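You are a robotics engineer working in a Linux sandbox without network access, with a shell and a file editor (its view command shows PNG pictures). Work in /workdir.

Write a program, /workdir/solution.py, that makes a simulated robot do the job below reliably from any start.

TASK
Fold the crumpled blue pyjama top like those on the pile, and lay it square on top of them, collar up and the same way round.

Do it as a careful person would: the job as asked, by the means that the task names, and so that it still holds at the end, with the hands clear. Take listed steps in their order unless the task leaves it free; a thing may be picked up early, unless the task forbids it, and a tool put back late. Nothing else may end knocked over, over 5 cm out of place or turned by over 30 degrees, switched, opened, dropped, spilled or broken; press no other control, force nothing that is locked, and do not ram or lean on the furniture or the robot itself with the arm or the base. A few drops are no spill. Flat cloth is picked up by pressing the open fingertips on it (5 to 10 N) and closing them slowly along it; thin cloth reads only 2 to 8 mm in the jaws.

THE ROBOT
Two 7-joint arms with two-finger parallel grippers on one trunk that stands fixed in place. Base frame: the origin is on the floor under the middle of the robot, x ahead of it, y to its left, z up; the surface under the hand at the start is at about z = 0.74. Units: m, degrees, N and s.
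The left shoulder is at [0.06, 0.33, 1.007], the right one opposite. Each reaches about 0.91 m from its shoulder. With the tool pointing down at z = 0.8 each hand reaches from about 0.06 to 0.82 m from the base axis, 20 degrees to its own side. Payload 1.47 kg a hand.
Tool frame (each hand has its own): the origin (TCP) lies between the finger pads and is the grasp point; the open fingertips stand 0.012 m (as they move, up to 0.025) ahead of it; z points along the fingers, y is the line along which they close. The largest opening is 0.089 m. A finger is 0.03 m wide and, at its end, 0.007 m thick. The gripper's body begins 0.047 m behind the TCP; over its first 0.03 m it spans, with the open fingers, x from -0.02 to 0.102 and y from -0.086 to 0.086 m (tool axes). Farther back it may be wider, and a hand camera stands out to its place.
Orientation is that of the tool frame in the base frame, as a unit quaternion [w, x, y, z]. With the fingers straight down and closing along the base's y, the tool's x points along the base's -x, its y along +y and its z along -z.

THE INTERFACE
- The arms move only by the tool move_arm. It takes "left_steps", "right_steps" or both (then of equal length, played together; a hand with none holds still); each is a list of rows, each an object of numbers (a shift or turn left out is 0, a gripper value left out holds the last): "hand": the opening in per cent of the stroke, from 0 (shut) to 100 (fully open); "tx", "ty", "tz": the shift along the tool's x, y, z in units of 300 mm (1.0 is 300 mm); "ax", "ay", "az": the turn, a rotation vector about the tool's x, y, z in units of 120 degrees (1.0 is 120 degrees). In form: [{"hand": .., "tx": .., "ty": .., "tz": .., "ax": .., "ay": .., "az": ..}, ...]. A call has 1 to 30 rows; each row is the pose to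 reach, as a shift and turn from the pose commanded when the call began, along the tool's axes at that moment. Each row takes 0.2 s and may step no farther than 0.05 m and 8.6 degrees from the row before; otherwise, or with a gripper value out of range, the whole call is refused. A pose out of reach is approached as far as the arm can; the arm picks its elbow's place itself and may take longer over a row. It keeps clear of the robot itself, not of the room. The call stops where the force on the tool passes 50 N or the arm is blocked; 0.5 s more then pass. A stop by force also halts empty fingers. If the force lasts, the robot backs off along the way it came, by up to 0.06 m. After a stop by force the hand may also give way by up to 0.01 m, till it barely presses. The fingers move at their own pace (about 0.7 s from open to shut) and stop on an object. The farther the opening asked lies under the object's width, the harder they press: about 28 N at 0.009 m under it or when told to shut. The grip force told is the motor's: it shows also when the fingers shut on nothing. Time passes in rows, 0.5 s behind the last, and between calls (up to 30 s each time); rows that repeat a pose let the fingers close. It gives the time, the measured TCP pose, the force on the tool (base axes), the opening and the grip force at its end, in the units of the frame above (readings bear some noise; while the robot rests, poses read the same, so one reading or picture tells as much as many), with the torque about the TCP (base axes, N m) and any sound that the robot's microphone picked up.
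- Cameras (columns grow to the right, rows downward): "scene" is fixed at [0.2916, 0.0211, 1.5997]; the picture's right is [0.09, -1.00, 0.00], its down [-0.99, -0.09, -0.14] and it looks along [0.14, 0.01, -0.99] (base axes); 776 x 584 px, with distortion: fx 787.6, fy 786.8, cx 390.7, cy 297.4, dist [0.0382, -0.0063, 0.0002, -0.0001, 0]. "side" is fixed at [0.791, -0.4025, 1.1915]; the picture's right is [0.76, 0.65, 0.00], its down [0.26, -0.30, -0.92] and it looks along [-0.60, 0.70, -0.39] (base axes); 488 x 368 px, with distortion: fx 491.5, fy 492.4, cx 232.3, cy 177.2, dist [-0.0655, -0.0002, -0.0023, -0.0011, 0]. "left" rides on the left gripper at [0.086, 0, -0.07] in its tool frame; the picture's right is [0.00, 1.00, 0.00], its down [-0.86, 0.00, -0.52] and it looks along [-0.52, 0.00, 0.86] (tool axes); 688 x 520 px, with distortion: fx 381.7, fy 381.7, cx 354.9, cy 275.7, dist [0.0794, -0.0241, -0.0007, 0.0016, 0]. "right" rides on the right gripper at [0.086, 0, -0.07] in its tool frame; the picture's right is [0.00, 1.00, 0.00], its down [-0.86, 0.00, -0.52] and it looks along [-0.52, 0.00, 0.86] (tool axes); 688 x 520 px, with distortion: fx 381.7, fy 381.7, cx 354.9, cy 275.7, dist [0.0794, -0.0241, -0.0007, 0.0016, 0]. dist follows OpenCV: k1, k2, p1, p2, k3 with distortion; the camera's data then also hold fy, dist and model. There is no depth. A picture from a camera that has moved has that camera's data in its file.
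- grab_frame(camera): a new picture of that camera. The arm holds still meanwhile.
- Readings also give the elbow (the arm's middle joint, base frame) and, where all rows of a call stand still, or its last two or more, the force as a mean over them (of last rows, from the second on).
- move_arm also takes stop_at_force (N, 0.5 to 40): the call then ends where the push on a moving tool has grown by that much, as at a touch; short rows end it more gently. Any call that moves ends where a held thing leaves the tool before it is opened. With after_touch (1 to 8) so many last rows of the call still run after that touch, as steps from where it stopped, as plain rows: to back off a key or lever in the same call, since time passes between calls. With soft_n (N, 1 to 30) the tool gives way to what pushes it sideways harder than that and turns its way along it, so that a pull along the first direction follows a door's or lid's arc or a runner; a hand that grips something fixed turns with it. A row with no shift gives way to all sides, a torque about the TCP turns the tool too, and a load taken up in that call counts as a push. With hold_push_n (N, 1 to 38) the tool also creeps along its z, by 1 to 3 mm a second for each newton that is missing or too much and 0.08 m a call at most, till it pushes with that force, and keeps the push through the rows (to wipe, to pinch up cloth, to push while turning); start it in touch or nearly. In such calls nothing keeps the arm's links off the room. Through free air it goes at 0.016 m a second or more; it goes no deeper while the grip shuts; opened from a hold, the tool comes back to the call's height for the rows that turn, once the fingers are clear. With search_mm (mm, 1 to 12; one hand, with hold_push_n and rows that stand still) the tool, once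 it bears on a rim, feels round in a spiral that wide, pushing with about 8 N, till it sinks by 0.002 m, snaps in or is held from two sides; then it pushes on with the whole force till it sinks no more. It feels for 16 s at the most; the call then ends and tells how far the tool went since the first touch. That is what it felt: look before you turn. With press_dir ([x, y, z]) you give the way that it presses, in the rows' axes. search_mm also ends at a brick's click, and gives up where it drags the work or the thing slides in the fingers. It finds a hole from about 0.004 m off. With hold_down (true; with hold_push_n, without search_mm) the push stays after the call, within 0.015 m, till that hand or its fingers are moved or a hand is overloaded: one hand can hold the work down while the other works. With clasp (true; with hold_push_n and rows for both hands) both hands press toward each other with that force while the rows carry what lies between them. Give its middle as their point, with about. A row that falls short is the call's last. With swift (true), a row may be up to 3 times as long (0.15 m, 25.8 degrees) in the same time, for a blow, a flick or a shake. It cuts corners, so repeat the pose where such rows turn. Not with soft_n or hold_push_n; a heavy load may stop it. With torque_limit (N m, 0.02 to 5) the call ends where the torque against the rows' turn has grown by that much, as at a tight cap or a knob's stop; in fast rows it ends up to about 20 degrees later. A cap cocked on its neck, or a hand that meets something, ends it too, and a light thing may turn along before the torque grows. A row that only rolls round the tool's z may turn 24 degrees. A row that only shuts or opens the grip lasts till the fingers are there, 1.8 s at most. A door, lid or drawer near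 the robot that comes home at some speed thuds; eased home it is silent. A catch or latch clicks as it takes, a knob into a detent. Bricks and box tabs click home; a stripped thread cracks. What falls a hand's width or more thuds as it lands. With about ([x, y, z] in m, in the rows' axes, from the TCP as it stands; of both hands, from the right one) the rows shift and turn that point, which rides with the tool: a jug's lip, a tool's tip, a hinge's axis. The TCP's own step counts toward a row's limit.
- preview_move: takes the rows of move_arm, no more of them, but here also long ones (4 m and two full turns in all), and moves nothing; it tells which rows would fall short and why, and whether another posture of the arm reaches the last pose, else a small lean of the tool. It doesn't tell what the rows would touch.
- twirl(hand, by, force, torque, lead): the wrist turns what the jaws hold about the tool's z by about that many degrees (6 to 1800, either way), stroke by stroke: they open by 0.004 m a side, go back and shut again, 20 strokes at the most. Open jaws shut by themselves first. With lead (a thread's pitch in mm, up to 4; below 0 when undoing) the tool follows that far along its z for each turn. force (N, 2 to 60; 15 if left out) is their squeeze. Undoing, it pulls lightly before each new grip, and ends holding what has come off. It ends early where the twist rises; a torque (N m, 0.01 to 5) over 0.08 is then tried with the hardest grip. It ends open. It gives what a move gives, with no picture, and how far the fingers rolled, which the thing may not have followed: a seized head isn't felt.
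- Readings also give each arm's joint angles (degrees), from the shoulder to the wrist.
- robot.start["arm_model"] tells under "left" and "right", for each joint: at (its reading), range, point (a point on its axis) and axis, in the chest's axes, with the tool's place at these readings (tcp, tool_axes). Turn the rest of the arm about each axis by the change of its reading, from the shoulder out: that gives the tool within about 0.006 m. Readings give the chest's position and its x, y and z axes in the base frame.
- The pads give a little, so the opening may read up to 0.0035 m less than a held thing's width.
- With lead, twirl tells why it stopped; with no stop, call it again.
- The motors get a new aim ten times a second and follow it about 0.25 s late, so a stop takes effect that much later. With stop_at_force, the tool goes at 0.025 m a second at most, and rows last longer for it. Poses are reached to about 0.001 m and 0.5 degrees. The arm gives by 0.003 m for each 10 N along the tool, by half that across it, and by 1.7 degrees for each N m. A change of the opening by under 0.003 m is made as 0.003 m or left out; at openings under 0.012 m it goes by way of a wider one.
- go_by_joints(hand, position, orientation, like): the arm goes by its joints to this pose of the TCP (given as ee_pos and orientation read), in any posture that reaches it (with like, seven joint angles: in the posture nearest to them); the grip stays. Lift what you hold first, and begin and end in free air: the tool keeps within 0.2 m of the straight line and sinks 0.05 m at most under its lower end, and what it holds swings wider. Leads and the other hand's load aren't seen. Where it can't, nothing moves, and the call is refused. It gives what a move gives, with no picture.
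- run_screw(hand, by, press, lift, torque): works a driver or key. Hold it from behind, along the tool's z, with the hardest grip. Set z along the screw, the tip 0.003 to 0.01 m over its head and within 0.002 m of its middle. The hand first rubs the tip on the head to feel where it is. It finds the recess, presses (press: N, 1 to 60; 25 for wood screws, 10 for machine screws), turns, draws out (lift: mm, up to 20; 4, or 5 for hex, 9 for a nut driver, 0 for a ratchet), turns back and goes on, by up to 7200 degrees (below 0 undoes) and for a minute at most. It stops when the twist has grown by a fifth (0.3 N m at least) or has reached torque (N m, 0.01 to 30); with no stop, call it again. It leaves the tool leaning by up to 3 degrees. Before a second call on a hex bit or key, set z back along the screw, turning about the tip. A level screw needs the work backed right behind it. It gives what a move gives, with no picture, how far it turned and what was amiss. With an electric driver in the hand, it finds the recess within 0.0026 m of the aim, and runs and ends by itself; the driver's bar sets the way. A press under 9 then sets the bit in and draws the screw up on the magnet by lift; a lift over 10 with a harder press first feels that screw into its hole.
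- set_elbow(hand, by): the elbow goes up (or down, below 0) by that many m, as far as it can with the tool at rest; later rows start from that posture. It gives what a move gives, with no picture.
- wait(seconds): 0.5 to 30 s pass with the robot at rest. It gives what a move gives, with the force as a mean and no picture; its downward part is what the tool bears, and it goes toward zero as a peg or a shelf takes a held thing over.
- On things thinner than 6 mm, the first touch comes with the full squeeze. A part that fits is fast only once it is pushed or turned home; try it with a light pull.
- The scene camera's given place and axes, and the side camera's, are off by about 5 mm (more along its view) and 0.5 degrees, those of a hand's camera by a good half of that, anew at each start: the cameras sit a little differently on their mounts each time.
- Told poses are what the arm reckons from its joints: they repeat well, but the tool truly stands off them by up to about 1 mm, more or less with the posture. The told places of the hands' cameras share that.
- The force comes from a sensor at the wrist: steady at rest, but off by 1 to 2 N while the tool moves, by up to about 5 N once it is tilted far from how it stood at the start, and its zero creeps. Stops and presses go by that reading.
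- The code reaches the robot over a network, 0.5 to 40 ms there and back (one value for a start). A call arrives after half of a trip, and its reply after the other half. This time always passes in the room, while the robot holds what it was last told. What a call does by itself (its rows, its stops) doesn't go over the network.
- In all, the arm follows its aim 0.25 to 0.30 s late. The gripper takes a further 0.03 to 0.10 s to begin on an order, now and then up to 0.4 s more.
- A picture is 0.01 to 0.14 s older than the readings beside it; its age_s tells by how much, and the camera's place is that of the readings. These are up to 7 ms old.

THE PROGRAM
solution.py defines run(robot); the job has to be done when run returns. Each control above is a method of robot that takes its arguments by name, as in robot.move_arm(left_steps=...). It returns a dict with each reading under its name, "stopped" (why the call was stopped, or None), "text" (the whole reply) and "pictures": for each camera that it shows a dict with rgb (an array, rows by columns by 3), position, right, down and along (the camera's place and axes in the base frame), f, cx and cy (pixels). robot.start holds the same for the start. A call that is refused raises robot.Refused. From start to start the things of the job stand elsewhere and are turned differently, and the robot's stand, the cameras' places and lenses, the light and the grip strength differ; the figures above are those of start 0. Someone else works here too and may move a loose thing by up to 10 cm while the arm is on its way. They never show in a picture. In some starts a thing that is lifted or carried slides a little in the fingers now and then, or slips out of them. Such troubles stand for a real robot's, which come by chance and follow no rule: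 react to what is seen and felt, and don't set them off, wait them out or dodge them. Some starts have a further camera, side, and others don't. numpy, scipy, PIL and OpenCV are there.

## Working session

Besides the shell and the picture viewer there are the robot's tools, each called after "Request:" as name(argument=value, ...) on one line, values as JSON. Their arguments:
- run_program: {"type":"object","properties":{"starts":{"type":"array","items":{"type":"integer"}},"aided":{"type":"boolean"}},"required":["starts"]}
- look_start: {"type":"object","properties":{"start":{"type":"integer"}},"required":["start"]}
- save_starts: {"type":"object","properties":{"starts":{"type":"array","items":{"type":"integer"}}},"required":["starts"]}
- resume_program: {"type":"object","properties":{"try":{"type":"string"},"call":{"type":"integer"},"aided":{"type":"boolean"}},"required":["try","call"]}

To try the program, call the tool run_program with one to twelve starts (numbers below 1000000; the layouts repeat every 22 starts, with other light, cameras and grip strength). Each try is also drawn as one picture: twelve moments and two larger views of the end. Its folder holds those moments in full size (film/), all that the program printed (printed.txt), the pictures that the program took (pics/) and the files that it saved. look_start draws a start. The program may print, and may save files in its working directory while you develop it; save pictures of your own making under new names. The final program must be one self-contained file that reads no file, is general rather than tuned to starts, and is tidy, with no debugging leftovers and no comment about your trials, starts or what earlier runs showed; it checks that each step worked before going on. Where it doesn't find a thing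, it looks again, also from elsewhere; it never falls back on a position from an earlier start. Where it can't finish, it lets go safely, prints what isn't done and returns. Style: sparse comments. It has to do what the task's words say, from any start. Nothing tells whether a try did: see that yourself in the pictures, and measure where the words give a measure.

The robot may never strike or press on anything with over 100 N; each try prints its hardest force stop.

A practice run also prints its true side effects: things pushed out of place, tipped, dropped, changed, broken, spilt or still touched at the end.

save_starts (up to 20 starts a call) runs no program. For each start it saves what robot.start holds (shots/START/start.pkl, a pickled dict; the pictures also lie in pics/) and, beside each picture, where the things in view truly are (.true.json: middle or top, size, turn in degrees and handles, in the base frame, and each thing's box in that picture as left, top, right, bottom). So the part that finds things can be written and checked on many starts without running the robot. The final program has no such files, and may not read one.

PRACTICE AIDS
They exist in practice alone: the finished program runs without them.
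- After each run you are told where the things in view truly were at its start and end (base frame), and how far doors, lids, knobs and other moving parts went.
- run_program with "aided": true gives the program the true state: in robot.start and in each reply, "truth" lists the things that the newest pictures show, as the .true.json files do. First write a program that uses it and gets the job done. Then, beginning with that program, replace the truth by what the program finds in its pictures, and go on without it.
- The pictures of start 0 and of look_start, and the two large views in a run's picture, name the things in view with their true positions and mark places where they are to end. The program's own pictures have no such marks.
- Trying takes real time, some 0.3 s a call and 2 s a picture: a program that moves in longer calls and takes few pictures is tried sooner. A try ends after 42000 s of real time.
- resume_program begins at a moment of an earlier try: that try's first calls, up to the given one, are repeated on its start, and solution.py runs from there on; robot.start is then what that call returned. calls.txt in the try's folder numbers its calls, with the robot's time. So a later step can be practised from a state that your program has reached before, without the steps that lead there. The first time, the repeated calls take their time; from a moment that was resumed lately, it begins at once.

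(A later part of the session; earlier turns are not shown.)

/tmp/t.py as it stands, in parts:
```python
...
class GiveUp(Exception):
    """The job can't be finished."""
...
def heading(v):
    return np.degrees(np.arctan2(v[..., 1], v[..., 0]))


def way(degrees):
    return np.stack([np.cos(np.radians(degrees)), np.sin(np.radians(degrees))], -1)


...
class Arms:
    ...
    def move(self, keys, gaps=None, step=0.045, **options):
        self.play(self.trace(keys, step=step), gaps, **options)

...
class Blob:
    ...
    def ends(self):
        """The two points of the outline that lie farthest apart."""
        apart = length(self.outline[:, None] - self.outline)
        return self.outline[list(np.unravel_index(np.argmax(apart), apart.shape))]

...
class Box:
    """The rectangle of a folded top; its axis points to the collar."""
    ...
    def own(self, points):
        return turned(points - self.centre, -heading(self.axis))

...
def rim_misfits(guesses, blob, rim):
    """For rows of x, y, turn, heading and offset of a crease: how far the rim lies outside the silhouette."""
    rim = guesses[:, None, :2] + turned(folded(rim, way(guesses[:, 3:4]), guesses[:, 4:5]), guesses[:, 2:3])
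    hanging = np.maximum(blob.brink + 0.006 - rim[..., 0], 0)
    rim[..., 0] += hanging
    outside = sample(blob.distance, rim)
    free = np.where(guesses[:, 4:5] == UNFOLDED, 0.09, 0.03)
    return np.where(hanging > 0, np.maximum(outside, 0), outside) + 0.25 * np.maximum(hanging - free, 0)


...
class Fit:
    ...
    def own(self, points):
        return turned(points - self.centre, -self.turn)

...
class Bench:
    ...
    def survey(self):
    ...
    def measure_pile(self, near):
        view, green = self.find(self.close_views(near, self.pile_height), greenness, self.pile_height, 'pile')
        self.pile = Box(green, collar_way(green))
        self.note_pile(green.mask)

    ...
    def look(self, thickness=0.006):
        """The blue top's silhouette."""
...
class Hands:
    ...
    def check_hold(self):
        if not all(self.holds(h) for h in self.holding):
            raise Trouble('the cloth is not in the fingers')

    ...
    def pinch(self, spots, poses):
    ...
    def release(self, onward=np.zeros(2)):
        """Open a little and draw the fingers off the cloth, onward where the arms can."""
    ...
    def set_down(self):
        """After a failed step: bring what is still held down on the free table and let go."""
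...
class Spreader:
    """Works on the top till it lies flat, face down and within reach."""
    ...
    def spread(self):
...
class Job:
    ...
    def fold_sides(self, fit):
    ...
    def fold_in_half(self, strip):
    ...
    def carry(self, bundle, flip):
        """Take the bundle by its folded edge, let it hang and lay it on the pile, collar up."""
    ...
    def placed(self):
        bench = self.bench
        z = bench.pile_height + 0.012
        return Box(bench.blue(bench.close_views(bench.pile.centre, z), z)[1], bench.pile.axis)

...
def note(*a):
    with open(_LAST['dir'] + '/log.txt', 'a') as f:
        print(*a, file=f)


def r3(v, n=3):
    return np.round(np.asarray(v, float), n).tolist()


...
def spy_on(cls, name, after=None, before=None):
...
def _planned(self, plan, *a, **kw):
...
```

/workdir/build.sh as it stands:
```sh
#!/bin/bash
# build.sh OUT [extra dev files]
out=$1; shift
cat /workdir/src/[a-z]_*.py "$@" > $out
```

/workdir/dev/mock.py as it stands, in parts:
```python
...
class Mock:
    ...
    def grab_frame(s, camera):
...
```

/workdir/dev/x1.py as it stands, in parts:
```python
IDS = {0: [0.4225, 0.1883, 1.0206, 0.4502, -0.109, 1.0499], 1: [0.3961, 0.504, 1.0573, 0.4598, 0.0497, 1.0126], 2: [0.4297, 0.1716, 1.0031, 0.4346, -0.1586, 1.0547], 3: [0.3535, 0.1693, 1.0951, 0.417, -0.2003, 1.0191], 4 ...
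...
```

```bash
cd /workdir; sed -i 's/guesses\[:, 4:5\] == UNFOLDED/guesses[:, 4:5] > UNFOLDED \/ 2/' src/d_shirt.py
head -1 dev/x1.py > dev/ids0.py; cat >> dev/ids0.py <<'EOF'


def start_id(s):
    v = np.array(list(s['left_ee_pos']) + list(s['right_ee_pos']))
    return min(IDS, key=lambda i: np.linalg.norm(v - IDS[i]))


def extra_pictures(robot, tag=''):
    for cam in ('scene', 'side'):
        if cam in robot.start['pictures'] and type(robot.r).__name__ != 'Mock':
            robot.grab_frame(camera=cam)
    note('PICS', tag, robot.calls)
EOF
cat > dev/x2.py <<'EOF'


CAP = 5600


def _timed(self, *a, **kw):
    if _time.time() - _T0 > CAP:
        raise GiveUp('time')


spy_on(Hands, 'pinch', before=_timed)
spy_on(Hands, 'release', before=lambda self, *a: extra_pictures(self.arms.robot, 'before release'))
spy_on(Hands, 'stretch', after=lambda self, out, ends: extra_pictures(self.arms.robot, 'hang'))


def _lay_one(self, plan):
    arms = self.arms
    self.pinch(plan.spots, plan.poses)
    arms.move({h: k[:2] for h, k in plan.keys.items()})
    extra_pictures(arms.robot, 'lifted')
    arms.move({h: k[2:] for h, k in plan.keys.items()})
    extra_pictures(arms.robot, 'top')
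    self.check_hold()
    arms.move({h: [end] for h, end in plan.ends.items()}, step=0.03)
    self.check_hold()
    self.bench.middle = plan.centre
    self.release(plan.onward)


def experiment(robot):
    global FIRST_STEP, FOLD_ROLL, LAY_ROLL, HALF_HANDS, HEM_SCOOP, SCOOP
    k = start_id(robot.start)
    scoop, plumb = dict(opening=0.05, roll=24), dict(opening=0.045, roll=0)
    FIRST_STEP, FOLD_ROLL, LAY_ROLL, HALF_HANDS, HEM_SCOOP, SCOOP = {
        13: ('ends', 40, 30, 2, {}, scoop),
        8: ('strip', 40, 30, 1, {}, plumb),
        0: ('ends', 0, 0, 2, dict(opening=0.044, roll=24), plumb),
        17: ('strip', 25, 20, 2, {}, scoop),
        11: ('ends', 40, 30, 2, {}, plumb),
        21: ('strip', 40, 30, 2, dict(opening=0.044), scoop)}.get(k, ('ends', 40, 30, 2, {}, scoop))
    job = Job(robot)
    bench = job.bench
    ready = Spreader.ready
    Spreader.ready = lambda self, fit, misses: ready(self, fit, misses + (3 if _time.time() - _T0 > 2600 else 0))
    try:
        bench.survey()
        fit = job.spreader.spread()
        note('FLAT at call', robot.calls)
        extra_pictures(robot, 'flat')
        try:
            strip = job.fold_sides(fit)
        except Trouble as e:
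            note('TROUBLE', e)
            job.hands.set_down()
            strip = Box(bench.look(0.008), way(fit.turn + 90))
        note('STRIP at call', robot.calls)
        extra_pictures(robot, 'strip')
        width = bench.pile.width
        bench.pile.width = strip.width
        try:
            bundle = job.fold_in_half(strip)
        except Trouble as e:
            note('TROUBLE', e)
            job.hands.set_down()
            bundle = Box(bench.look(0.014), strip.axis)
        note('BUNDLE at call', robot.calls)
        extra_pictures(robot, 'bundle')
        bench.measure_pile(bench.pile.centre)
        job.hands.lay = lambda plan: (_planned(job.hands, plan), _lay_one(job.hands, plan))
        global CAP
        CAP += 700
        job.carry(bundle, True)
        box = job.placed()
        note('PLACED at call', robot.calls, r3(bench.pile.own(box.centre)), r3(heading(box.axis) - heading(bench.pile.axis), 1))
        extra_pictures(robot, 'placed')
        CAP -= 1200
        job.carry(box, False)
        box = job.placed()
        note('PLACED AGAIN at call', robot.calls, r3(bench.pile.own(box.centre)), r3(heading(box.axis) - heading(bench.pile.axis), 1))
        extra_pictures(robot, 'placed')
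    except (GiveUp, Trouble) as e:
        note('ENDED BY', repr(e))
        job.hands.set_down()
EOF
./build.sh /tmp/t.py dev/debug.py dev/ids0.py dev/x2.py; cat dev/runmock.py; time FLAT=-1 python dev/runmock.py /tmp/t.py 13,8,0,17,11,21 2>&1 | tail -40
```

```text
import sys,os,shutil,time,glob
sys.path.insert(0,'/workdir/dev')
os.environ['OMP_NUM_THREADS']='1';os.environ['OPENBLAS_NUM_THREADS']='1'
from mock import *
from sheet import sheet
cv2.setNumThreads(1)
src=open(sys.argv[1]).read()
for k in map(int,sys.argv[2].split(',')):
    d=f'/workdir/mock/{k}'; shutil.rmtree(d,ignore_errors=True); os.makedirs(d)
    g={}; exec(compile(src,sys.argv[1],'exec'),g); g['_LAST']['dir']=d
    m=Mock(k,int(sys.argv[3]) if len(sys.argv)>3 else 0); t=time.time(); g['run'](m)
    log=open(d+'/log.txt').read()
    print(k,f'real {time.time()-t:.0f} sim {m.t:.0f} awake {m.awake:.0f} acts',log.count('ACT'),'downs',log.count('SET DOWN'),'ikwarn',len(m.warn),m.warn[:1],flush=True)
    fs=sorted(glob.glob(d+'/m*act.png'))+sorted(glob.glob(d+'/m*blue.png'))[-1:]
    if fs: sheet([cv2.imread(f) for f in fs],6,320,d+'/sheet.png',[os.path.basename(f) for f in fs])
13 real 12 sim 146 awake 34 acts 5 downs 0 ikwarn 0 []
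8 real 10 sim 140 awake 32 acts 5 downs 0 ikwarn 0 []
0 real 10 sim 143 awake 33 acts 5 downs 0 ikwarn 6 [(37.9, 'right', np.float64(0.058), [0.32, 0.21, 0.85], [-65.0, -116.0, 51.0, 99.0, 110.0, 112.0, 31.0])]
17 real 12 sim 150 awake 35 acts 6 downs 0 ikwarn 0 []
11 real 16 sim 209 awake 42 acts 8 downs 0 ikwarn 0 []
21 real 12 sim 135 awake 32 acts 5 downs 0 ikwarn 0 []
real	1m13.766s
user	1m11.958s
sys	0m1.357s
```

```bash
cd /workdir; for k in 13 8 0 17 11 21; do echo == $k; grep -E "ACT|ENDED|TROUBLE|PLACED|Error|READY" mock/$k/log.txt | cut -c1-230; done; cp /tmp/t.py solution.py
```

```text
== 13
READY True misses 0 corners [0.001, 0.0, 0.002, 0.002] core 0.001 strain 6.0
ACT cost 0.3  {'left': [0.57, 0.23, 0.75, 1.16, 0.0, 0.0], 'right': [0.27, 0.16, 0.75, 1.16, 0.0, 0.0]} -> {'left': [0.57, 0.02, 0.75, 1.16, 0.0, 0.0], 'right': [0.28, 0.06, 0.75, 1.16, 0.0, 0.0]} {}
ACT cost 0.3  {'left': [0.28, -0.13, 0.75, -1.1, 0.0, 0.0], 'right': [0.57, -0.2, 0.75, -1.1, 0.0, 0.0]} -> {'left': [0.28, -0.03, 0.75, -1.1, 0.0, 0.0], 'right': [0.57, 0.01, 0.75, -1.1, 0.0, 0.0]} {}
ACT cost 2.7  {'left': [0.27, 0.08, 0.75, 74.07, -2.74, -9.62], 'right': [0.26, -0.04, 0.75, -75.93, -2.43, 9.7]} -> {'left': [0.6, 0.07, 0.77, 74.07, -28.02, -14.94], 'right': [0.6, -0.04, 0.77, -75.93, -27.9, 16.61]} {}
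ACT cost 0.8  {'left': [0.43, 0.01, 0.75, 89.58, 24.04, 4.82]} -> {'left': [0.31, -0.37, 0.8, -90.0, 2.52, -7.06]} {}
PLACED at call 82 [0.059, 0.006] 14.6
ACT cost 2.9  {'right': [0.35, -0.39, 0.79, -75.41, 19.45, 20.56]} -> {'right': [0.31, -0.37, 0.8, -90.0, 0.28, 4.11]} {}
PLACED AGAIN at call 100 [0.053, 0.003] 13.6
== 8
READY True misses 0 corners [0.001, -0.0, 0.002, 0.002] core 0.001 strain 6.0
ACT cost 0.7  {'left': [0.67, 0.23, 0.75, 2.78, 0.0, 0.0], 'right': [0.37, 0.16, 0.75, 2.78, 19.98, 0.97]} -> {'left': [0.68, 0.02, 0.75, 2.78, 0.0, 0.0], 'right': [0.38, 0.06, 0.75, 2.78, 19.98, 0.97]} {}
ACT cost 0.7  {'left': [0.37, -0.12, 0.75, -2.73, 19.98, -0.95], 'right': [0.67, -0.2, 0.75, -2.73, 0.0, 0.0]} -> {'left': [0.38, -0.03, 0.76, -2.73, 19.98, -0.95], 'right': [0.68, 0.02, 0.75, -2.73, 1.31, 0.73]} {}
ACT cost 0.3  {'left': [0.37, 0.02, 0.75, -90.53, 0.0, -0.0]} -> {'left': [0.7, 0.01, 0.76, -90.53, -3.64, -17.47]} {}
ACT cost 0.4  {'right': [0.56, 0.01, 0.75, 89.4, 0.0, 0.0]} -> {'right': [0.42, -0.36, 0.8, -90.0, 16.56, 1.29]} {}
PLACED at call 80 [0.055, -0.003] 11.5
ACT cost 0.5  {'right': [0.48, -0.38, 0.79, -78.52, 0.0, 0.0]} -> {'right': [0.45, -0.36, 0.8, -90.0, 16.55, 1.21]} {}
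PLACED AGAIN at call 98 [0.064, 0.007] 21.6
== 0
READY True misses 0 corners [0.001, -0.0, 0.002, 0.002] core 0.001 strain 6.0
ACT cost 0.8  {'left': [0.62, 0.28, 0.75, 1.2, 0.0, 0.0], 'right': [0.32, 0.21, 0.75, 1.2, 20.0, 0.42]} -> {'left': [0.62, 0.07, 0.75, 1.2, 0.0, 0.0], 'right': [0.33, 0.11, 0.75, 1.2, 20.0, 0.42]} {}
ACT cost 0.3  {'left': [0.33, -0.08, 0.75, -1.14, 0.0, 0.0], 'right': [0.62, -0.15, 0.75, -1.14, 0.0, 0.0]} -> {'left': [0.33, 0.02, 0.75, -1.14, 0.0, 0.0], 'right': [0.62, 0.06, 0.75, -1.14, 0.0, 0.0]} {}
ACT cost 4.1  {'left': [0.32, 0.13, 0.75, 89.2, -0.21, -15.0], 'right': [0.32, 0.01, 0.75, -90.8, 24.0, -0.33]} -> {'left': [0.65, 0.12, 0.76, 89.2, -0.21, -15.0], 'right': [0.65, 0.0, 0.77, -90.8, 24.0, -0.33]} {}
ACT cost 0.7  {'right': [0.48, 0.06, 0.75, 91.11, 0.0, 0.0]} -> {'right': [0.36, -0.31, 0.8, -90.0, 0.0, 0.0]} {}
PLACED at call 81 [0.056, 0.014] 4.1
ACT cost 0.6  {'right': [0.43, -0.31, 0.79, 94.12, 0.0, 0.0]} -> {'right': [0.39, -0.31, 0.8, 90.0, 0.0, 0.0]} {}
PLACED AGAIN at call 100 [0.06, 0.016] 10.5
== 17
READY True misses 0 corners [0.001, 0.0, 0.002, 0.002] core 0.001 strain 6.8
ACT cost 0.5  {'left': [0.42, -0.08, 0.75, -1.16, 0.0, 0.0], 'right': [0.72, -0.15, 0.75, -1.16, 0.0, 0.0]} -> {'left': [0.42, 0.02, 0.76, -1.16, -1.65, -24.03], 'right': [0.72, 0.06, 0.75, -1.16, 25.28, -9.66]} {}
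ACT cost 0.0  {'left': [0.72, 0.28, 0.75, 1.3, 0.0, 0.0]} -> {'left': [0.72, 0.07, 0.76, 1.3, 12.0, 20.06]} {}
ACT cost 0.0  {'left': [0.46, 0.19, 0.75, 0.77, 0.0, 0.0]} -> {'left': [0.47, 0.1, 0.76, 0.77, -0.34, 25.0]} {}
ACT cost 2.6  {'left': [0.42, 0.13, 0.75, 88.05, -0.68, -19.99], 'right': [0.41, 0.01, 0.75, 88.05, 0.68, 19.99]} -> {'left': [0.76, 0.12, 0.76, 88.05, 0.18, -26.96], 'right': [0.75, -0.0, 0.77, 88.05, 2.87, 33.56]} {}
ACT cost 0.4  {'right': [0.61, 0.06, 0.75, 89.94, 24.0, -0.02]} -> {'right': [0.47, -0.32, 0.8, -90.0, 15.5, -0.16]} {}
PLACED at call 90 [0.057, -0.007] 7.5
ACT cost 0.9  {'right': [0.53, -0.33, 0.79, -82.49, 21.83, 18.01]} -> {'right': [0.5, -0.32, 0.8, -90.0, 17.0, -0.1]} {}
PLACED AGAIN at call 104 [0.067, -0.009] 27.9
== 11
READY True misses 0 corners [0.001, 0.0, 0.002, 0.002] core -0.0 strain 20.2
ACT cost 0.0  {'left': [0.72, 0.53, 0.75, 2.74, 0.0, 0.0]} -> {'left': [0.74, 0.32, 0.76, 2.74, -0.41, 39.92]} {}
ACT cost 0.0  {'left': [0.48, 0.43, 0.75, 2.64, 0.0, 0.0]} -> {'left': [0.49, 0.33, 0.76, 2.64, -1.84, 39.96]} {}
ACT cost 0.0  {'left': [0.52, 0.39, 0.75, 2.66, 0.0, 0.0]} -> {'left': [0.53, 0.3, 0.76, 2.66, -1.86, 39.96]} {}
ACT cost 0.0  {'left': [0.72, 0.1, 0.75, -2.37, 0.0, 0.0]} -> {'left': [0.73, 0.32, 0.77, -2.37, -1.66, -39.97]} {}
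ACT cost 0.0  {'left': [0.48, 0.19, 0.75, 3.36, 0.0, 0.0]} -> {'left': [0.47, 0.28, 0.77, 3.36, 2.35, -39.93]} {}
ACT cost 0.4  {'left': [0.44, 0.28, 0.75, -78.93, 0.0, 0.0]} -> {'left': [0.73, 0.34, 0.76, -78.93, -4.76, -7.11]} {}
ACT cost 0.4  {'left': [0.56, 0.3, 0.75, 95.61, 0.0, 0.0]} -> {'left': [0.5, -0.07, 0.81, -90.0, 30.0, 0.0]} {}
PLACED at call 124 [0.034, 0.009] 6.2
ACT cost 0.2  {'left': [0.55, -0.07, 0.79, -83.75, 0.0, 0.0]} -> {'left': [0.53, -0.07, 0.81, -90.0, 30.0, 0.0]} {}
PLACED AGAIN at call 141 [0.051, -0.0] -12.5
== 21
READY True misses 0 corners [0.002, -0.001, 0.003, 0.001] core 0.001 strain 6.6
ACT cost 0.8  {'left': [0.43, -0.14, 0.75, -1.16, 20.0, -0.4], 'right': [0.72, -0.22, 0.75, -1.16, 0.0, 0.0]} -> {'left': [0.43, -0.04, 0.75, -1.16, 20.0, -0.4], 'right': [0.72, -0.0, 0.75, -1.16, 6.72, 3.34]} {}
ACT cost 0.8  {'left': [0.71, 0.22, 0.75, 1.29, 0.0, 0.0], 'right': [0.42, 0.14, 0.75, 1.29, 19.99, 0.45]} -> {'left': [0.72, 0.0, 0.76, 1.29, 6.73, -3.32], 'right': [0.43, 0.04, 0.76, 1.29, 19.99, 0.45]} {}
ACT cost 2.8  {'left': [0.42, 0.06, 0.75, 88.96, -0.18, -10.0], 'right': [0.42, -0.06, 0.75, -76.04, -2.41, 9.7]} -> {'left': [0.75, 0.05, 0.76, 88.96, 1.59, -26.03], 'right': [0.74, -0.06, 0.77, -76.04, -0.82, 25.98]} {}
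ACT cost 0.2  {'right': [0.61, -0.01, 0.75, 90.77, 24.0, 0.32]} -> {'right': [0.47, -0.61, 0.81, -90.0, 26.3, 2.56]} {}
PLACED at call 75 [0.059, 0.007] 11.8
ACT cost 0.2  {'right': [0.53, -0.63, 0.79, -78.17, 23.49, 4.92]} -> {'right': [0.49, -0.61, 0.81, -90.0, 26.25, 2.48]} {}
PLACED AGAIN at call 92 [0.085, 0.002] -12.2
```

Request:
run_program(starts=[13,8,0,17,11,21], aided=true)

```text
start 13: the program ran to its end; ended at 294 s after 210 calls; force stops 0; side effects: none; picture: runs/007_start13/film.png
truly, at the start (base frame, m): blue pyjama top middle [0.397, -0.038, 0.766], its own corners (two of the hem, then the upper outer ends) [[0.416, -0.036, 0.741], [0.362, 0.002, 0.741], [0.327, 0.026, 0.745], [0.488, -0.078, 0.741]], the middle of its top edge [0.35, 0.067, 0.741], 24% lying open; folded green pyjama top middle [0.401, -0.365, 0.771], turned -89.0 degrees; folded yellow pyjama top middle [0.4, -0.373, 0.75], turned -91.0 degrees
truly, at the end (base frame, m): blue pyjama top middle [0.404, -0.373, 0.798], its own corners (two of the hem, then the upper outer ends) [[0.542, -0.322, 0.786], [0.498, -0.4, 0.792], [0.429, -0.355, 0.797], [0.442, -0.39, 0.799]], the middle of its top edge [0.5, -0.401, 0.794], 25% lying open; folded green pyjama top middle [0.401, -0.365, 0.771], turned -89.0 degrees; folded yellow pyjama top middle [0.4, -0.373, 0.75], turned -91.0 degrees

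start 8: the program ran to its end; ended at 344 s after 206 calls; force stops 0; side effects: none; picture: runs/007_start8/film.png
truly, at the start (base frame, m): blue pyjama top middle [0.595, -0.043, 0.766], its own corners (two of the hem, then the upper outer ends) [[0.609, -0.056, 0.741], [0.601, 0.01, 0.741], [0.595, 0.052, 0.745], [0.626, -0.137, 0.741]], the middle of its top edge [0.641, 0.063, 0.741], 24% lying open; folded green pyjama top middle [0.501, -0.365, 0.771], turned -89.0 degrees; folded yellow pyjama top middle [0.5, -0.373, 0.75], turned -91.0 degrees
truly, at the end (base frame, m): blue pyjama top middle [0.565, 0.018, 0.745], its own corners (two of the hem, then the upper outer ends) [[0.703, -0.048, 0.75], [0.526, -0.181, 0.741], [0.305, 0.021, 0.741], [0.739, 0.183, 0.746]], the middle of its top edge [0.495, 0.195, 0.742], 86% lying open

start 0: the program ran to its end; ended at 367 s after 247 calls; force stops 0; side effects: none; picture: runs/007_start0/film.png
truly, at the start (base frame, m): blue pyjama top middle [0.495, 0.055, 0.766], its own corners (two of the hem, then the upper outer ends) [[0.513, 0.049, 0.741], [0.477, 0.105, 0.741], [0.453, 0.141, 0.745], [0.564, -0.016, 0.741]], the middle of its top edge [0.49, 0.17, 0.741], 24% lying open; folded green pyjama top middle [0.451, -0.315, 0.771], turned -89.0 degrees; folded yellow pyjama top middle [0.45, -0.323, 0.75], turned -91.0 degrees
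truly, at the end (base frame, m): blue pyjama top middle [0.609, 0.077, 0.75], its own corners (two of the hem, then the upper outer ends) [[0.533, -0.098, 0.744], [0.536, -0.094, 0.742], [0.661, 0.216, 0.743], [0.464, 0.162, 0.751]], the middle of its top edge [0.706, 0.238, 0.742], 58% lying open

start 17: the program ran to its end; ended at 304 s after 217 calls; force stops 0; side effects: none; picture: runs/007_start17/film.png
truly, at the start (base frame, m): blue pyjama top middle [0.553, 0.079, 0.766], its own corners (two of the hem, then the upper outer ends) [[0.57, 0.073, 0.741], [0.535, 0.13, 0.741], [0.513, 0.165, 0.745], [0.62, 0.007, 0.741]], the middle of its top edge [0.55, 0.194, 0.741], 24% lying open; folded green pyjama top middle [0.551, -0.315, 0.771], turned -89.0 degrees; folded yellow pyjama top middle [0.55, -0.323, 0.75], turned -91.0 degrees
truly, at the end (base frame, m): blue pyjama top middle [0.542, -0.321, 0.798], its own corners (two of the hem, then the upper outer ends) [[0.605, -0.283, 0.805], [0.617, -0.373, 0.795], [0.596, -0.33, 0.787], [0.559, -0.282, 0.796]], the middle of its top edge [0.66, -0.322, 0.783], 26% lying open; folded green pyjama top middle [0.553, -0.315, 0.771], turned -89.0 degrees; folded yellow pyjama top middle [0.551, -0.324, 0.75], turned -92.0 degrees

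start 11: the program ran to its end; ended at 368 s after 241 calls; force stops 0; side effects: none; picture: runs/007_start11/film.png
truly, at the start (base frame, m): blue pyjama top middle [0.616, 0.262, 0.766], its own corners (two of the hem, then the upper outer ends) [[0.635, 0.262, 0.741], [0.582, 0.303, 0.741], [0.548, 0.328, 0.745], [0.705, 0.218, 0.741]], the middle of its top edge [0.572, 0.368, 0.741], 24% lying open; folded green pyjama top middle [0.601, -0.065, 0.771], turned -89.0 degrees; folded yellow pyjama top middle [0.6, -0.074, 0.75], turned -91.0 degrees
truly, at the end (base frame, m): blue pyjama top middle [0.618, -0.06, 0.801], its own corners (two of the hem, then the upper outer ends) [[0.676, -0.059, 0.798], [0.684, -0.111, 0.784], [0.71, -0.124, 0.804], [0.643, -0.084, 0.797]], the middle of its top edge [0.72, -0.068, 0.769], 27% lying open; folded green pyjama top middle [0.601, -0.065, 0.771], turned -89.0 degrees; folded yellow pyjama top middle [0.6, -0.073, 0.75], turned -91.0 degrees

start 21: the program ran to its end; ended at 347 s after 215 calls; force stops 0; side effects: none; picture: runs/007_start21/film.png
truly, at the start (base frame, m): blue pyjama top middle [0.579, -0.225, 0.766], its own corners (two of the hem, then the upper outer ends) [[0.595, -0.235, 0.741], [0.574, -0.172, 0.741], [0.56, -0.132, 0.745], [0.628, -0.311, 0.741]], the middle of its top edge [0.602, -0.113, 0.741], 24% lying open; folded green pyjama top middle [0.551, -0.615, 0.771], turned -89.0 degrees; folded yellow pyjama top middle [0.55, -0.623, 0.75], turned -91.0 degrees
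truly, at the end (base frame, m): blue pyjama top middle [0.577, 0.082, 0.75], its own corners (two of the hem, then the upper outer ends) [[0.67, -0.103, 0.752], [0.599, -0.104, 0.763], [0.52, 0.138, 0.757], [0.539, 0.188, 0.775]], the middle of its top edge [0.516, 0.265, 0.742], 48% lying open
```

```bash
cd /workdir; cat dev/maps.py dev/show.py; for k in 13 17 11; do echo == $k; grep -E "^(ACT|ENDED|TROUBLE|PLACED|READY|BOX|FLAT|STRIP|BUNDLE|SET|FIT|FOUND blue|Trace)" runs/007_start$k/log.txt | cut -c1-200; done
```

```text
import sys, glob, cv2, numpy as np
d = sys.argv[1]
pat = sys.argv[2] if len(sys.argv) > 2 else 'act'
cols = int(sys.argv[3]) if len(sys.argv) > 3 else 4
fs = sorted(glob.glob(d + '/m*_act.png'))
last = sorted(glob.glob(d + '/m*_blue.png'))[-1]
if not fs or last > fs[-1]: fs.append(last)
if pat != 'act': fs = sorted(glob.glob(d + f'/m*_{pat}.png'))
ims = []
for f in fs:
    im = cv2.imread(f)[30:430, 20:440].copy()
    cv2.putText(im, f.split('/')[-1][:3], (3, 16), 0, 0.55, (255, 255, 255), 2)
    ims.append(im)
while len(ims) % cols: ims.append(ims[0] * 0)
cv2.imwrite('view/a.png' if len(sys.argv) < 5 else sys.argv[4], np.vstack([np.hstack(ims[i:i + cols]) for i in range(0, len(ims), cols)]))
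import sys,glob
sys.path.insert(0,'/workdir/dev')
from tools import *
# show.py run cams cols width [from to]
run,cams,cols,w=sys.argv[1],sys.argv[2].split(','),int(sys.argv[3]),int(sys.argv[4])
fs=[f for r in run.split(',') for f in sorted(glob.glob(f'/workdir/runs/{r}/pics/*.png')) if f[:-4].split('_')[-1] in cams]
if len(sys.argv)>5:
    fs=[f for f in fs if int(sys.argv[5])<=int(os.path.basename(f)[:3])<=int(sys.argv[6])]
sheet([cv2.imread(f) for f in fs],cols,w,'/workdir/view/a.png',[f.split('/')[-3][4:]+' '+f.split('/')[-1][:-4] for f in fs])
print(len(fs))
== 13
FOUND blue top pics 4 z 0.750 area 0.0323 centre [0.393, -0.036] long [0.263]
BOX centre [0.404, -0.365] axis 2.1 w 0.174 l 0.212 fill 0.96 spill 0.004
FOUND blue top pics 2 z 0.746 area 0.0323 centre [0.394, -0.037] long [0.262]
FIT n106 motif False err 3.50 worst 0.245 centre [0.297, -0.151] turn 277.4 crease 0 offset 1.000
FIT n106 motif False err 2.34 worst 0.132 centre [0.265, -0.126] turn 100.3 crease 123 offset -0.000
ACT cost 2.8 ends {'left': [0.33, 0.05, 0.75, 32.3, 0.0, 0.0], 'right': [0.5, -0.08, 0.75, 64.2, 0.0, 0.0]} -> {'left': [0.71, 0.19, 0.76, -10.38, -10.46, -9.22], 'right': [0.78, -0.22, 0.75, 21.53, 6
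FOUND blue top pics 4 z 0.746 area 0.0970 centre [0.601, -0.035] long [0.433]
FIT n136 motif False err 1.88 worst 0.141 centre [0.627, -0.094] turn 8.9 crease 0 offset 1.000
FIT n136 motif False err 0.58 worst 0.069 centre [0.631, -0.096] turn 8.9 crease -83 offset 0.074
ACT cost 2.3 apex {'left': [0.72, 0.1, 0.75, -3.88, 0.0, -0.0], 'right': [0.4, -0.0, 0.75, 56.91, 0.0, 0.0]} -> {'left': [0.37, 0.32, 0.76, 47.93, 8.7, -9.69], 'right': [0.23, -0.07, 0.76, 108.72, 28.
FOUND blue top pics 2 z 0.746 area 0.0962 centre [0.421, 0.091] long [0.442]
FIT n140 motif False err 1.95 worst 0.124 centre [0.379, 0.116] turn 142.5 crease 0 offset 1.000
FIT n140 motif False err 0.67 worst 0.040 centre [0.368, 0.112] turn 349.3 crease 166 offset 0.061
ACT cost 9.0  {'left': [0.6, 0.18, 0.75, -77.17, 0.0, -0.0], 'right': [0.49, -0.09, 0.75, -10.7, 0.0, 0.0]} -> {'left': [0.65, 0.24, 0.76, -28.35, -23.68, -16.57], 'right': [0.78, -0.03, 0.76, 38.12, 
FOUND blue top pics 4 z 0.746 area 0.1349 centre [0.571, 0.022] long [0.499]
FIT n153 motif False err 0.54 worst 0.027 centre [0.576, 0.012] turn 43.3 crease 0 offset 1.000
READY False misses 0 corners [0.017, 0.003, 0.028, 0.006] core 0.017 strain 6.6
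ACT cost 3.8  {'left': [0.35, -0.07, 0.75, -40.22, 0.0, 0.0], 'right': [0.58, -0.2, 0.75, 43.31, 0.0, 0.0]} -> {'left': [0.39, 0.34, 0.76, -122.1, 10.17, -16.78], 'right': [0.27, 0.07, 0.76, -38.57, 2
FOUND blue top pics 2 z 0.746 area 0.1420 centre [0.496, 0.132] long [0.503]
FIT n153 motif False err 0.17 worst 0.013 centre [0.49, 0.127] turn 320.6 crease 0 offset 1.000
READY True misses 4 corners [0.005, -0.004, 0.011, 0.008] core 0.007 strain 0.5
FLAT at call 104
ACT cost 0.3  {'left': [0.39, 0.34, 0.75, 51.75, 0.0, 0.0], 'right': [0.27, 0.08, 0.75, 51.75, 0.0, 0.0]} -> {'left': [0.56, 0.2, 0.76, 51.75, -31.41, 24.76], 'right': [0.35, 0.02, 0.76, 51.75, -31.41
FOUND blue top pics 4 z 0.748 area 0.1044 centre [0.528, 0.099] long [0.47]
FIT n119 motif False err 0.12 worst 0.008 centre [0.489, 0.124] turn 320.9 crease 0 offset 1.000
ACT cost 0.4  {'left': [0.73, 0.07, 0.75, 49.77, 3.23, 3.82], 'right': [0.48, -0.1, 0.75, 49.77, 0.0, 0.0]} -> {'left': [0.55, 0.22, 0.76, 49.77, 11.82, -17.07], 'right': [0.4, -0.04, 0.77, 49.77, 30.
FOUND blue top pics 2 z 0.748 area 0.0683 centre [0.492, 0.123] long [0.445]
FIT n48 motif False err 0.12 worst 0.010 centre [0.495, 0.115] turn 320.7 crease 0 offset 1.000
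BOX centre [0.493, 0.126] axis 49.0 w 0.163 l 0.432 fill 0.97 spill 0.006
STRIP at call 135
ACT cost 3.7  {'left': [0.32, 0.0, 0.75, -10.96, 14.73, -2.85], 'right': [0.41, -0.07, 0.75, -40.96, -18.88, 16.39]} -> {'left': [0.57, 0.3, 0.78, -10.96, -16.41, -38.72], 'right': [0.67, 0.23, 0.78, 
FOUND blue top pics 2 z 0.754 area 0.0347 centre [0.572, 0.217] long [0.254]
BOX centre [0.574, 0.22] axis 52.7 w 0.166 l 0.216 fill 0.97 spill 0.001
BUNDLE at call 152
BOX centre [0.404, -0.365] axis 2.1 w 0.174 l 0.212 fill 0.96 spill 0.005
ACT cost 2.0  {'right': [0.51, 0.14, 0.75, 142.67, 14.55, 19.08]} -> {'right': [0.33, -0.37, 0.8, -87.87, 3.25, 4.95]} {}
FOUND blue top pics 2 z 0.793 area 0.0355 centre [0.409, -0.349] long [0.248]
BOX centre [0.415, -0.347] axis 14.0 w 0.174 l 0.219 fill 0.93 spill 0.002
PLACED at call 183 [0.012, 0.018] 11.9
ACT cost 2.4  {'right': [0.31, -0.37, 0.79, -75.98, 9.22, 12.61]} -> {'right': [0.33, -0.37, 0.8, -87.87, 3.26, 4.97]} {}
FOUND blue top pics 2 z 0.793 area 0.0362 centre [0.413, -0.374] long [0.268]
BOX centre [0.422, -0.375] axis -4.5 w 0.178 l 0.230 fill 0.88 spill 0.005
PLACED AGAIN at call 208 [0.018, -0.011] -6.7
== 17
FOUND blue top pics 4 z 0.750 area 0.0323 centre [0.549, 0.083] long [0.264]
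BOX centre [0.551, -0.315] axis 1.9 w 0.175 l 0.213 fill 0.96 spill 0.004
FOUND blue top pics 2 z 0.746 area 0.0334 centre [0.552, 0.082] long [0.267]
FIT n106 motif False err 3.56 worst 0.211 centre [0.411, 0.082] turn 110.3 crease 0 offset 1.000
FIT n106 motif False err 2.29 worst 0.208 centre [0.5, -0.035] turn 195.0 crease 3 offset 0.011
ACT cost 0.2 strip {'left': [0.64, 0.0, 0.75, 26.03, 0.0, 0.0]} -> {'left': [0.43, -0.2, 0.76, 26.03, 10.0, 17.32]} {}
FOUND blue top pics 2 z 0.746 area 0.0560 centre [0.511, 0.002] long [0.453]
FIT n126 motif False err 2.62 worst 0.153 centre [0.427, 0.007] turn 97.2 crease 0 offset 1.000
FIT n126 motif False err 1.12 worst 0.080 centre [0.39, 0.051] turn 234.6 crease -91 offset 0.004
ACT cost 0.5 ends {'left': [0.59, 0.16, 0.75, -33.37, 0.0, -0.0], 'right': [0.41, -0.2, 0.75, -24.61, 0.0, 0.0]} -> {'left': [0.74, 0.26, 0.75, -7.3, -3.6, -1.81], 'right': [0.74, -0.2, 0.75, 1.46, -3
FOUND blue top pics 2 z 0.746 area 0.1087 centre [0.63, 0.006] long [0.492]
FIT n147 motif False err 1.42 worst 0.103 centre [0.67, 0.004] turn 271.4 crease 0 offset 1.000
FIT n147 motif False err 0.23 worst 0.030 centre [0.673, 0.003] turn 270.7 crease 87 offset 0.108
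ACT cost 18.6  {'left': [0.48, 0.14, 0.75, -74.26, 0.0, 0.0], 'right': [0.49, -0.14, 0.75, 75.74, 0.0, 0.0]} -> {'left': [0.44, 0.29, 0.75, -85.58, 9.24, -2.46], 'right': [0.4, 0.04, 0.76, 64.42, 19.7
FOUND blue top pics 2 z 0.746 area 0.1321 centre [0.609, 0.135] long [0.49]
FIT n147 motif False err 0.60 worst 0.046 centre [0.606, 0.135] turn 258.3 crease 0 offset 1.000
READY False misses 0 corners [0.01, 0.052, 0.001, 0.033] core 0.01 strain 5.1
ACT cost 15.2  {'left': [0.4, 0.03, 0.75, 63.34, 0.0, 0.0], 'right': [0.64, -0.05, 0.75, 11.87, 0.0, 0.0]} -> {'left': [0.39, 0.17, 0.75, -7.55, 13.24, 4.34], 'right': [0.39, -0.12, 0.76, -59.02, 13.6
FOUND blue top pics 2 z 0.746 area 0.1357 centre [0.552, 0.009] long [0.497]
FIT n150 motif False err 0.41 worst 0.042 centre [0.545, 0.013] turn 192.0 crease 0 offset 1.000
READY True misses 4 corners [0.017, 0.032, 0.009, -0.003] core 0.008 strain 7.5
FLAT at call 93
ACT cost 1.2  {'left': [0.37, 0.14, 0.75, -79.14, 0.94, -4.91], 'right': [0.39, -0.05, 0.75, -64.14, -2.18, 4.5]} -> {'left': [0.47, 0.16, 0.76, -79.14, -23.61, -9.62], 'right': [0.5, -0.03, 0.76, -64
FOUND blue top pics 2 z 0.748 area 0.1092 centre [0.584, 0.012] long [0.458]
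FIT n119 motif False err 0.13 worst 0.010 centre [0.543, 0.013] turn 192.0 crease 0 offset 1.000
ACT cost 0.1  {'left': [0.46, -0.1, 0.75, -79.17, 0.0, 0.0]} -> {'left': [0.55, -0.08, 0.76, -79.17, -21.09, -7.57]} {}
FOUND blue top pics 2 z 0.748 area 0.1026 centre [0.591, 0.021] long [0.453]
FIT n119 motif False err 0.14 worst 0.012 centre [0.544, 0.012] turn 192.5 crease 0 offset 1.000
ACT cost 2.2  {'left': [0.64, 0.21, 0.75, -76.32, 0.0, -0.0], 'right': [0.78, -0.04, 0.75, 58.68, 10.4, 17.09]} -> {'left': [0.55, 0.19, 0.76, -76.32, 18.52, 7.57], 'right': [0.56, -0.08, 0.76, 58.68,
FOUND blue top pics 2 z 0.748 area 0.0643 centre [0.536, 0.023] long [0.438]
FIT n48 motif False err 0.25 worst 0.016 centre [0.546, 0.021] turn 192.4 crease 0 offset 1.000
BOX centre [0.536, 0.012] axis -78.5 w 0.159 l 0.428 fill 0.94 spill 0.008
STRIP at call 137
ACT cost 3.8  {'left': [0.56, 0.22, 0.75, 41.47, -18.73, -16.56], 'right': [0.45, 0.2, 0.75, -18.53, 9.48, -3.18]} -> {'left': [0.64, -0.14, 0.77, 41.47, 7.61, -7.19], 'right': [0.51, -0.17, 0.77, -18
FOUND blue top pics 2 z 0.754 area 0.0337 centre [0.56, -0.081] long [0.248]
BOX centre [0.562, -0.088] axis -78.1 w 0.163 l 0.222 fill 0.93 spill 0.002
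BUNDLE at call 154
BOX centre [0.55, -0.315] axis 1.8 w 0.175 l 0.212 fill 0.96 spill 0.004
ACT cost 0.3  {'right': [0.54, 0.01, 0.75, 11.9, 4.95, -23.48]} -> {'right': [0.47, -0.32, 0.8, -88.2, 15.49, 0.49]} {}
FOUND blue top pics 2 z 0.793 area 0.0349 centre [0.56, -0.313] long [0.256]
BOX centre [0.567, -0.312] axis -0.8 w 0.166 l 0.231 fill 0.91 spill 0.003
PLACED at call 187 [0.017, 0.002] -2.6
ACT cost 0.9  {'right': [0.46, -0.31, 0.79, 89.25, 12.0, -0.16]} -> {'right': [0.47, -0.32, 0.8, 91.8, 15.49, 0.49]} {}
FOUND blue top pics 2 z 0.793 area 0.0363 centre [0.553, -0.321] long [0.263]
BOX centre [0.559, -0.319] axis -0.0 w 0.170 l 0.233 fill 0.92 spill 0.004
PLACED AGAIN at call 215 [0.009, -0.004] -1.8
== 11
FOUND blue top pics 4 z 0.750 area 0.0330 centre [0.611, 0.262] long [0.264]
BOX centre [0.597, -0.066] axis 1.4 w 0.174 l 0.212 fill 0.96 spill 0.003
FOUND blue top pics 2 z 0.745 area 0.0333 centre [0.612, 0.262] long [0.265]
FIT n106 motif False err 3.57 worst 0.166 centre [0.483, 0.285] turn 41.9 crease 0 offset 1.000
FIT n106 motif False err 2.28 worst 0.210 centre [0.607, 0.132] turn 215.0 crease 4 offset 0.009
ACT cost 0.3 strip {'left': [0.72, 0.22, 0.75, 50.97, 0.0, 0.0]} -> {'left': [0.46, 0.02, 0.76, 50.97, 15.0, 25.98]} {}
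FOUND blue top pics 2 z 0.745 area 0.0529 centre [0.55, 0.207] long [0.449]
FIT n125 motif False err 2.66 worst 0.184 centre [0.461, 0.239] turn 323.8 crease 0 offset 1.000
FIT n125 motif False err 1.16 worst 0.081 centre [0.425, 0.263] turn 232.2 crease -90 offset 0.001
ACT cost 1.2 ends {'left': [0.63, 0.37, 0.75, -20.08, 0.0, -0.0], 'right': [0.45, 0.01, 0.75, -14.61, 0.0, 0.0]} -> {'left': [0.74, 0.53, 0.76, 5.74, -1.22, 8.45], 'right': [0.74, 0.07, 0.76, 11.21, 1
FOUND blue top pics 2 z 0.745 area 0.1151 centre [0.628, 0.282] long [0.505]
FIT n150 motif False err 1.18 worst 0.093 centre [0.66, 0.286] turn 270.3 crease 0 offset 1.000
READY False misses 0 corners [0.01, 0.012, 0.006, 0.016] core 0.093 strain 20.9
ACT cost 39.3  {'left': [0.47, 0.16, 0.75, 75.31, 0.0, 0.0], 'right': [0.77, 0.08, 0.75, 23.84, 22.87, 10.1]} -> {'left': [0.83, 0.38, 0.76, -5.78, 15.66, 9.93], 'right': [0.81, 0.1, 0.77, -57.25, 29.
FOUND blue top pics 2 z 0.745 area 0.1279 centre [0.661, 0.26] long [0.479]
FIT n148 motif True err 0.86 worst 0.032 centre [0.669, 0.261] turn 161.1 crease 0 offset 1.000
READY False misses 1 corners [0.009, 0.0, 0.034, 0.03] core 0.017 strain 25.3
ACT cost 30.0  {'left': [0.6, 0.48, 0.75, -18.9, 0.0, -0.0], 'right': [0.42, 0.23, 0.75, 64.63, 0.0, 0.0]} -> {'left': [0.82, 0.39, 0.75, 13.17, 12.66, 9.79], 'right': [0.8, 0.09, 0.77, 96.7, 26.91, 3
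FOUND blue top pics 2 z 0.745 area 0.1343 centre [0.667, 0.275] long [0.514]
FIT n150 motif False err 0.49 worst 0.054 centre [0.678, 0.281] turn 152.8 crease 0 offset 1.000
READY False misses 2 corners [-0.0, 0.002, 0.055, 0.014] core 0.003 strain 29.7
ACT cost 1.8 strip {'left': [0.81, 0.07, 0.75, 17.5, 23.84, 7.52]} -> {'left': [0.46, 0.02, 0.76, 17.5, 15.0, 25.98]} {}
FOUND blue top pics 2 z 0.745 area 0.0491 centre [0.562, 0.234] long [0.479]
FIT n128 motif False err 2.89 worst 0.160 centre [0.472, 0.231] turn 88.4 crease 0 offset 1.000
FIT n128 motif False err 1.36 worst 0.084 centre [0.647, 0.16] turn 332.5 crease 2 offset -0.008
ACT cost 1.3 ends {'left': [0.71, 0.38, 0.75, -36.86, 0.0, -0.0], 'right': [0.44, 0.03, 0.75, -35.43, 0.0, 0.0]} -> {'left': [0.74, 0.53, 0.76, 0.52, -1.22, 8.45], 'right': [0.74, 0.07, 0.76, 1.94, 10
FOUND blue top pics 2 z 0.745 area 0.0895 centre [0.656, 0.288] long [0.484]
FIT n142 motif False err 1.94 worst 0.218 centre [0.727, 0.305] turn 131.2 crease 0 offset 1.000
FIT n142 motif False err 0.18 worst 0.028 centre [0.733, 0.298] turn 130.0 crease -130 offset 0.030
ACT cost 61.3  {'left': [0.51, 0.39, 0.75, 48.48, 0.0, 0.0], 'right': [0.71, 0.09, 0.75, 27.67, 13.29, 6.96]} -> {'left': [0.79, 0.49, 0.76, 4.7, 7.07, 13.29], 'right': [0.72, 0.1, 0.76, -16.12, 5.69,
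FOUND blue top pics 4 z 0.745 area 0.1098 centre [0.617, 0.316] long [0.469]
FIT n146 motif False err 1.34 worst 0.098 centre [0.653, 0.309] turn 248.9 crease 0 offset 1.000
FIT n146 motif False err 0.24 worst 0.032 centre [0.656, 0.309] turn 250.1 crease 96 offset 0.115
ACT cost 47.4  {'left': [0.43, 0.25, 0.75, 70.06, 0.0, 0.0], 'right': [0.66, 0.1, 0.75, 21.66, 9.29, 3.69]} -> {'left': [0.83, 0.41, 0.76, 3.04, 14.02, 11.36], 'right': [0.78, 0.13, 0.77, -45.36, 25.2
FOUND blue top pics 2 z 0.745 area 0.1315 centre [0.668, 0.293] long [0.487]
FIT n148 motif False err 0.59 worst 0.050 centre [0.681, 0.296] turn 156.4 crease 0 offset 1.000
READY True misses 6 corners [0.002, 0.002, 0.043, 0.051] core 0.003 strain 30.3
FLAT at call 173
ACT cost 0.6  {'left': [0.63, 0.53, 0.75, 63.69, 0.0, 0.0], 'right': [0.44, 0.29, 0.75, 63.69, 2.22, 4.48]} -> {'left': [0.73, 0.48, 0.76, 63.69, -6.55, 24.16], 'right': [0.65, 0.18, 0.77, 63.69, -6.4
FOUND blue top pics 2 z 0.747 area 0.0922 centre [0.711, 0.274] long [0.45]
FIT n119 motif False err 0.82 worst 0.047 centre [0.665, 0.296] turn 160.5 crease 0 offset 1.000
TROUBLE the top has lost its shape
SET DOWN <run_path>.Trouble: the top has lost its shape
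FOUND blue top pics 2 z 0.747 area 0.0921 centre [0.711, 0.274] long [0.45]
BOX centre [0.713, 0.276] axis -108.5 w 0.224 l 0.429 fill 0.96 spill 0.025
STRIP at call 192
ACT cost 0.1  {'left': [0.78, 0.47, 0.75, -18.49, 4.74, -1.59]} -> {'left': [0.65, 0.1, 0.78, -18.49, 17.43, 36.35]} {}
FOUND blue top pics 2 z 0.753 area 0.0470 centre [0.68, 0.179] long [0.294]
BOX centre [0.682, 0.172] axis -103.0 w 0.250 l 0.211 fill 0.89 spill 0.007
BUNDLE at call 208
BOX centre [0.596, -0.066] axis 1.5 w 0.174 l 0.211 fill 0.97 spill 0.003
ACT cost 0.1  {'left': [0.7, 0.26, 0.75, -12.97, 0.0, -0.0]} -> {'left': [0.53, -0.07, 0.81, -88.51, 29.99, 0.78]} {}
FOUND blue top pics 2 z 0.792 area 0.0375 centre [0.614, -0.062] long [0.262]
BOX centre [0.625, -0.064] axis 5.3 w 0.187 l 0.226 fill 0.89 spill 0.012
PLACED at call 239 [0.029, 0.001] 3.8
ACT cost 0.2  {'left': [0.53, -0.07, 0.79, -84.75, 0.0, 0.0]} -> {'left': [0.52, -0.07, 0.81, -88.51, 29.99, 0.78]} {}
ENDED BY GiveUp('time')
SET DOWN <run_path>.GiveUp: time
```

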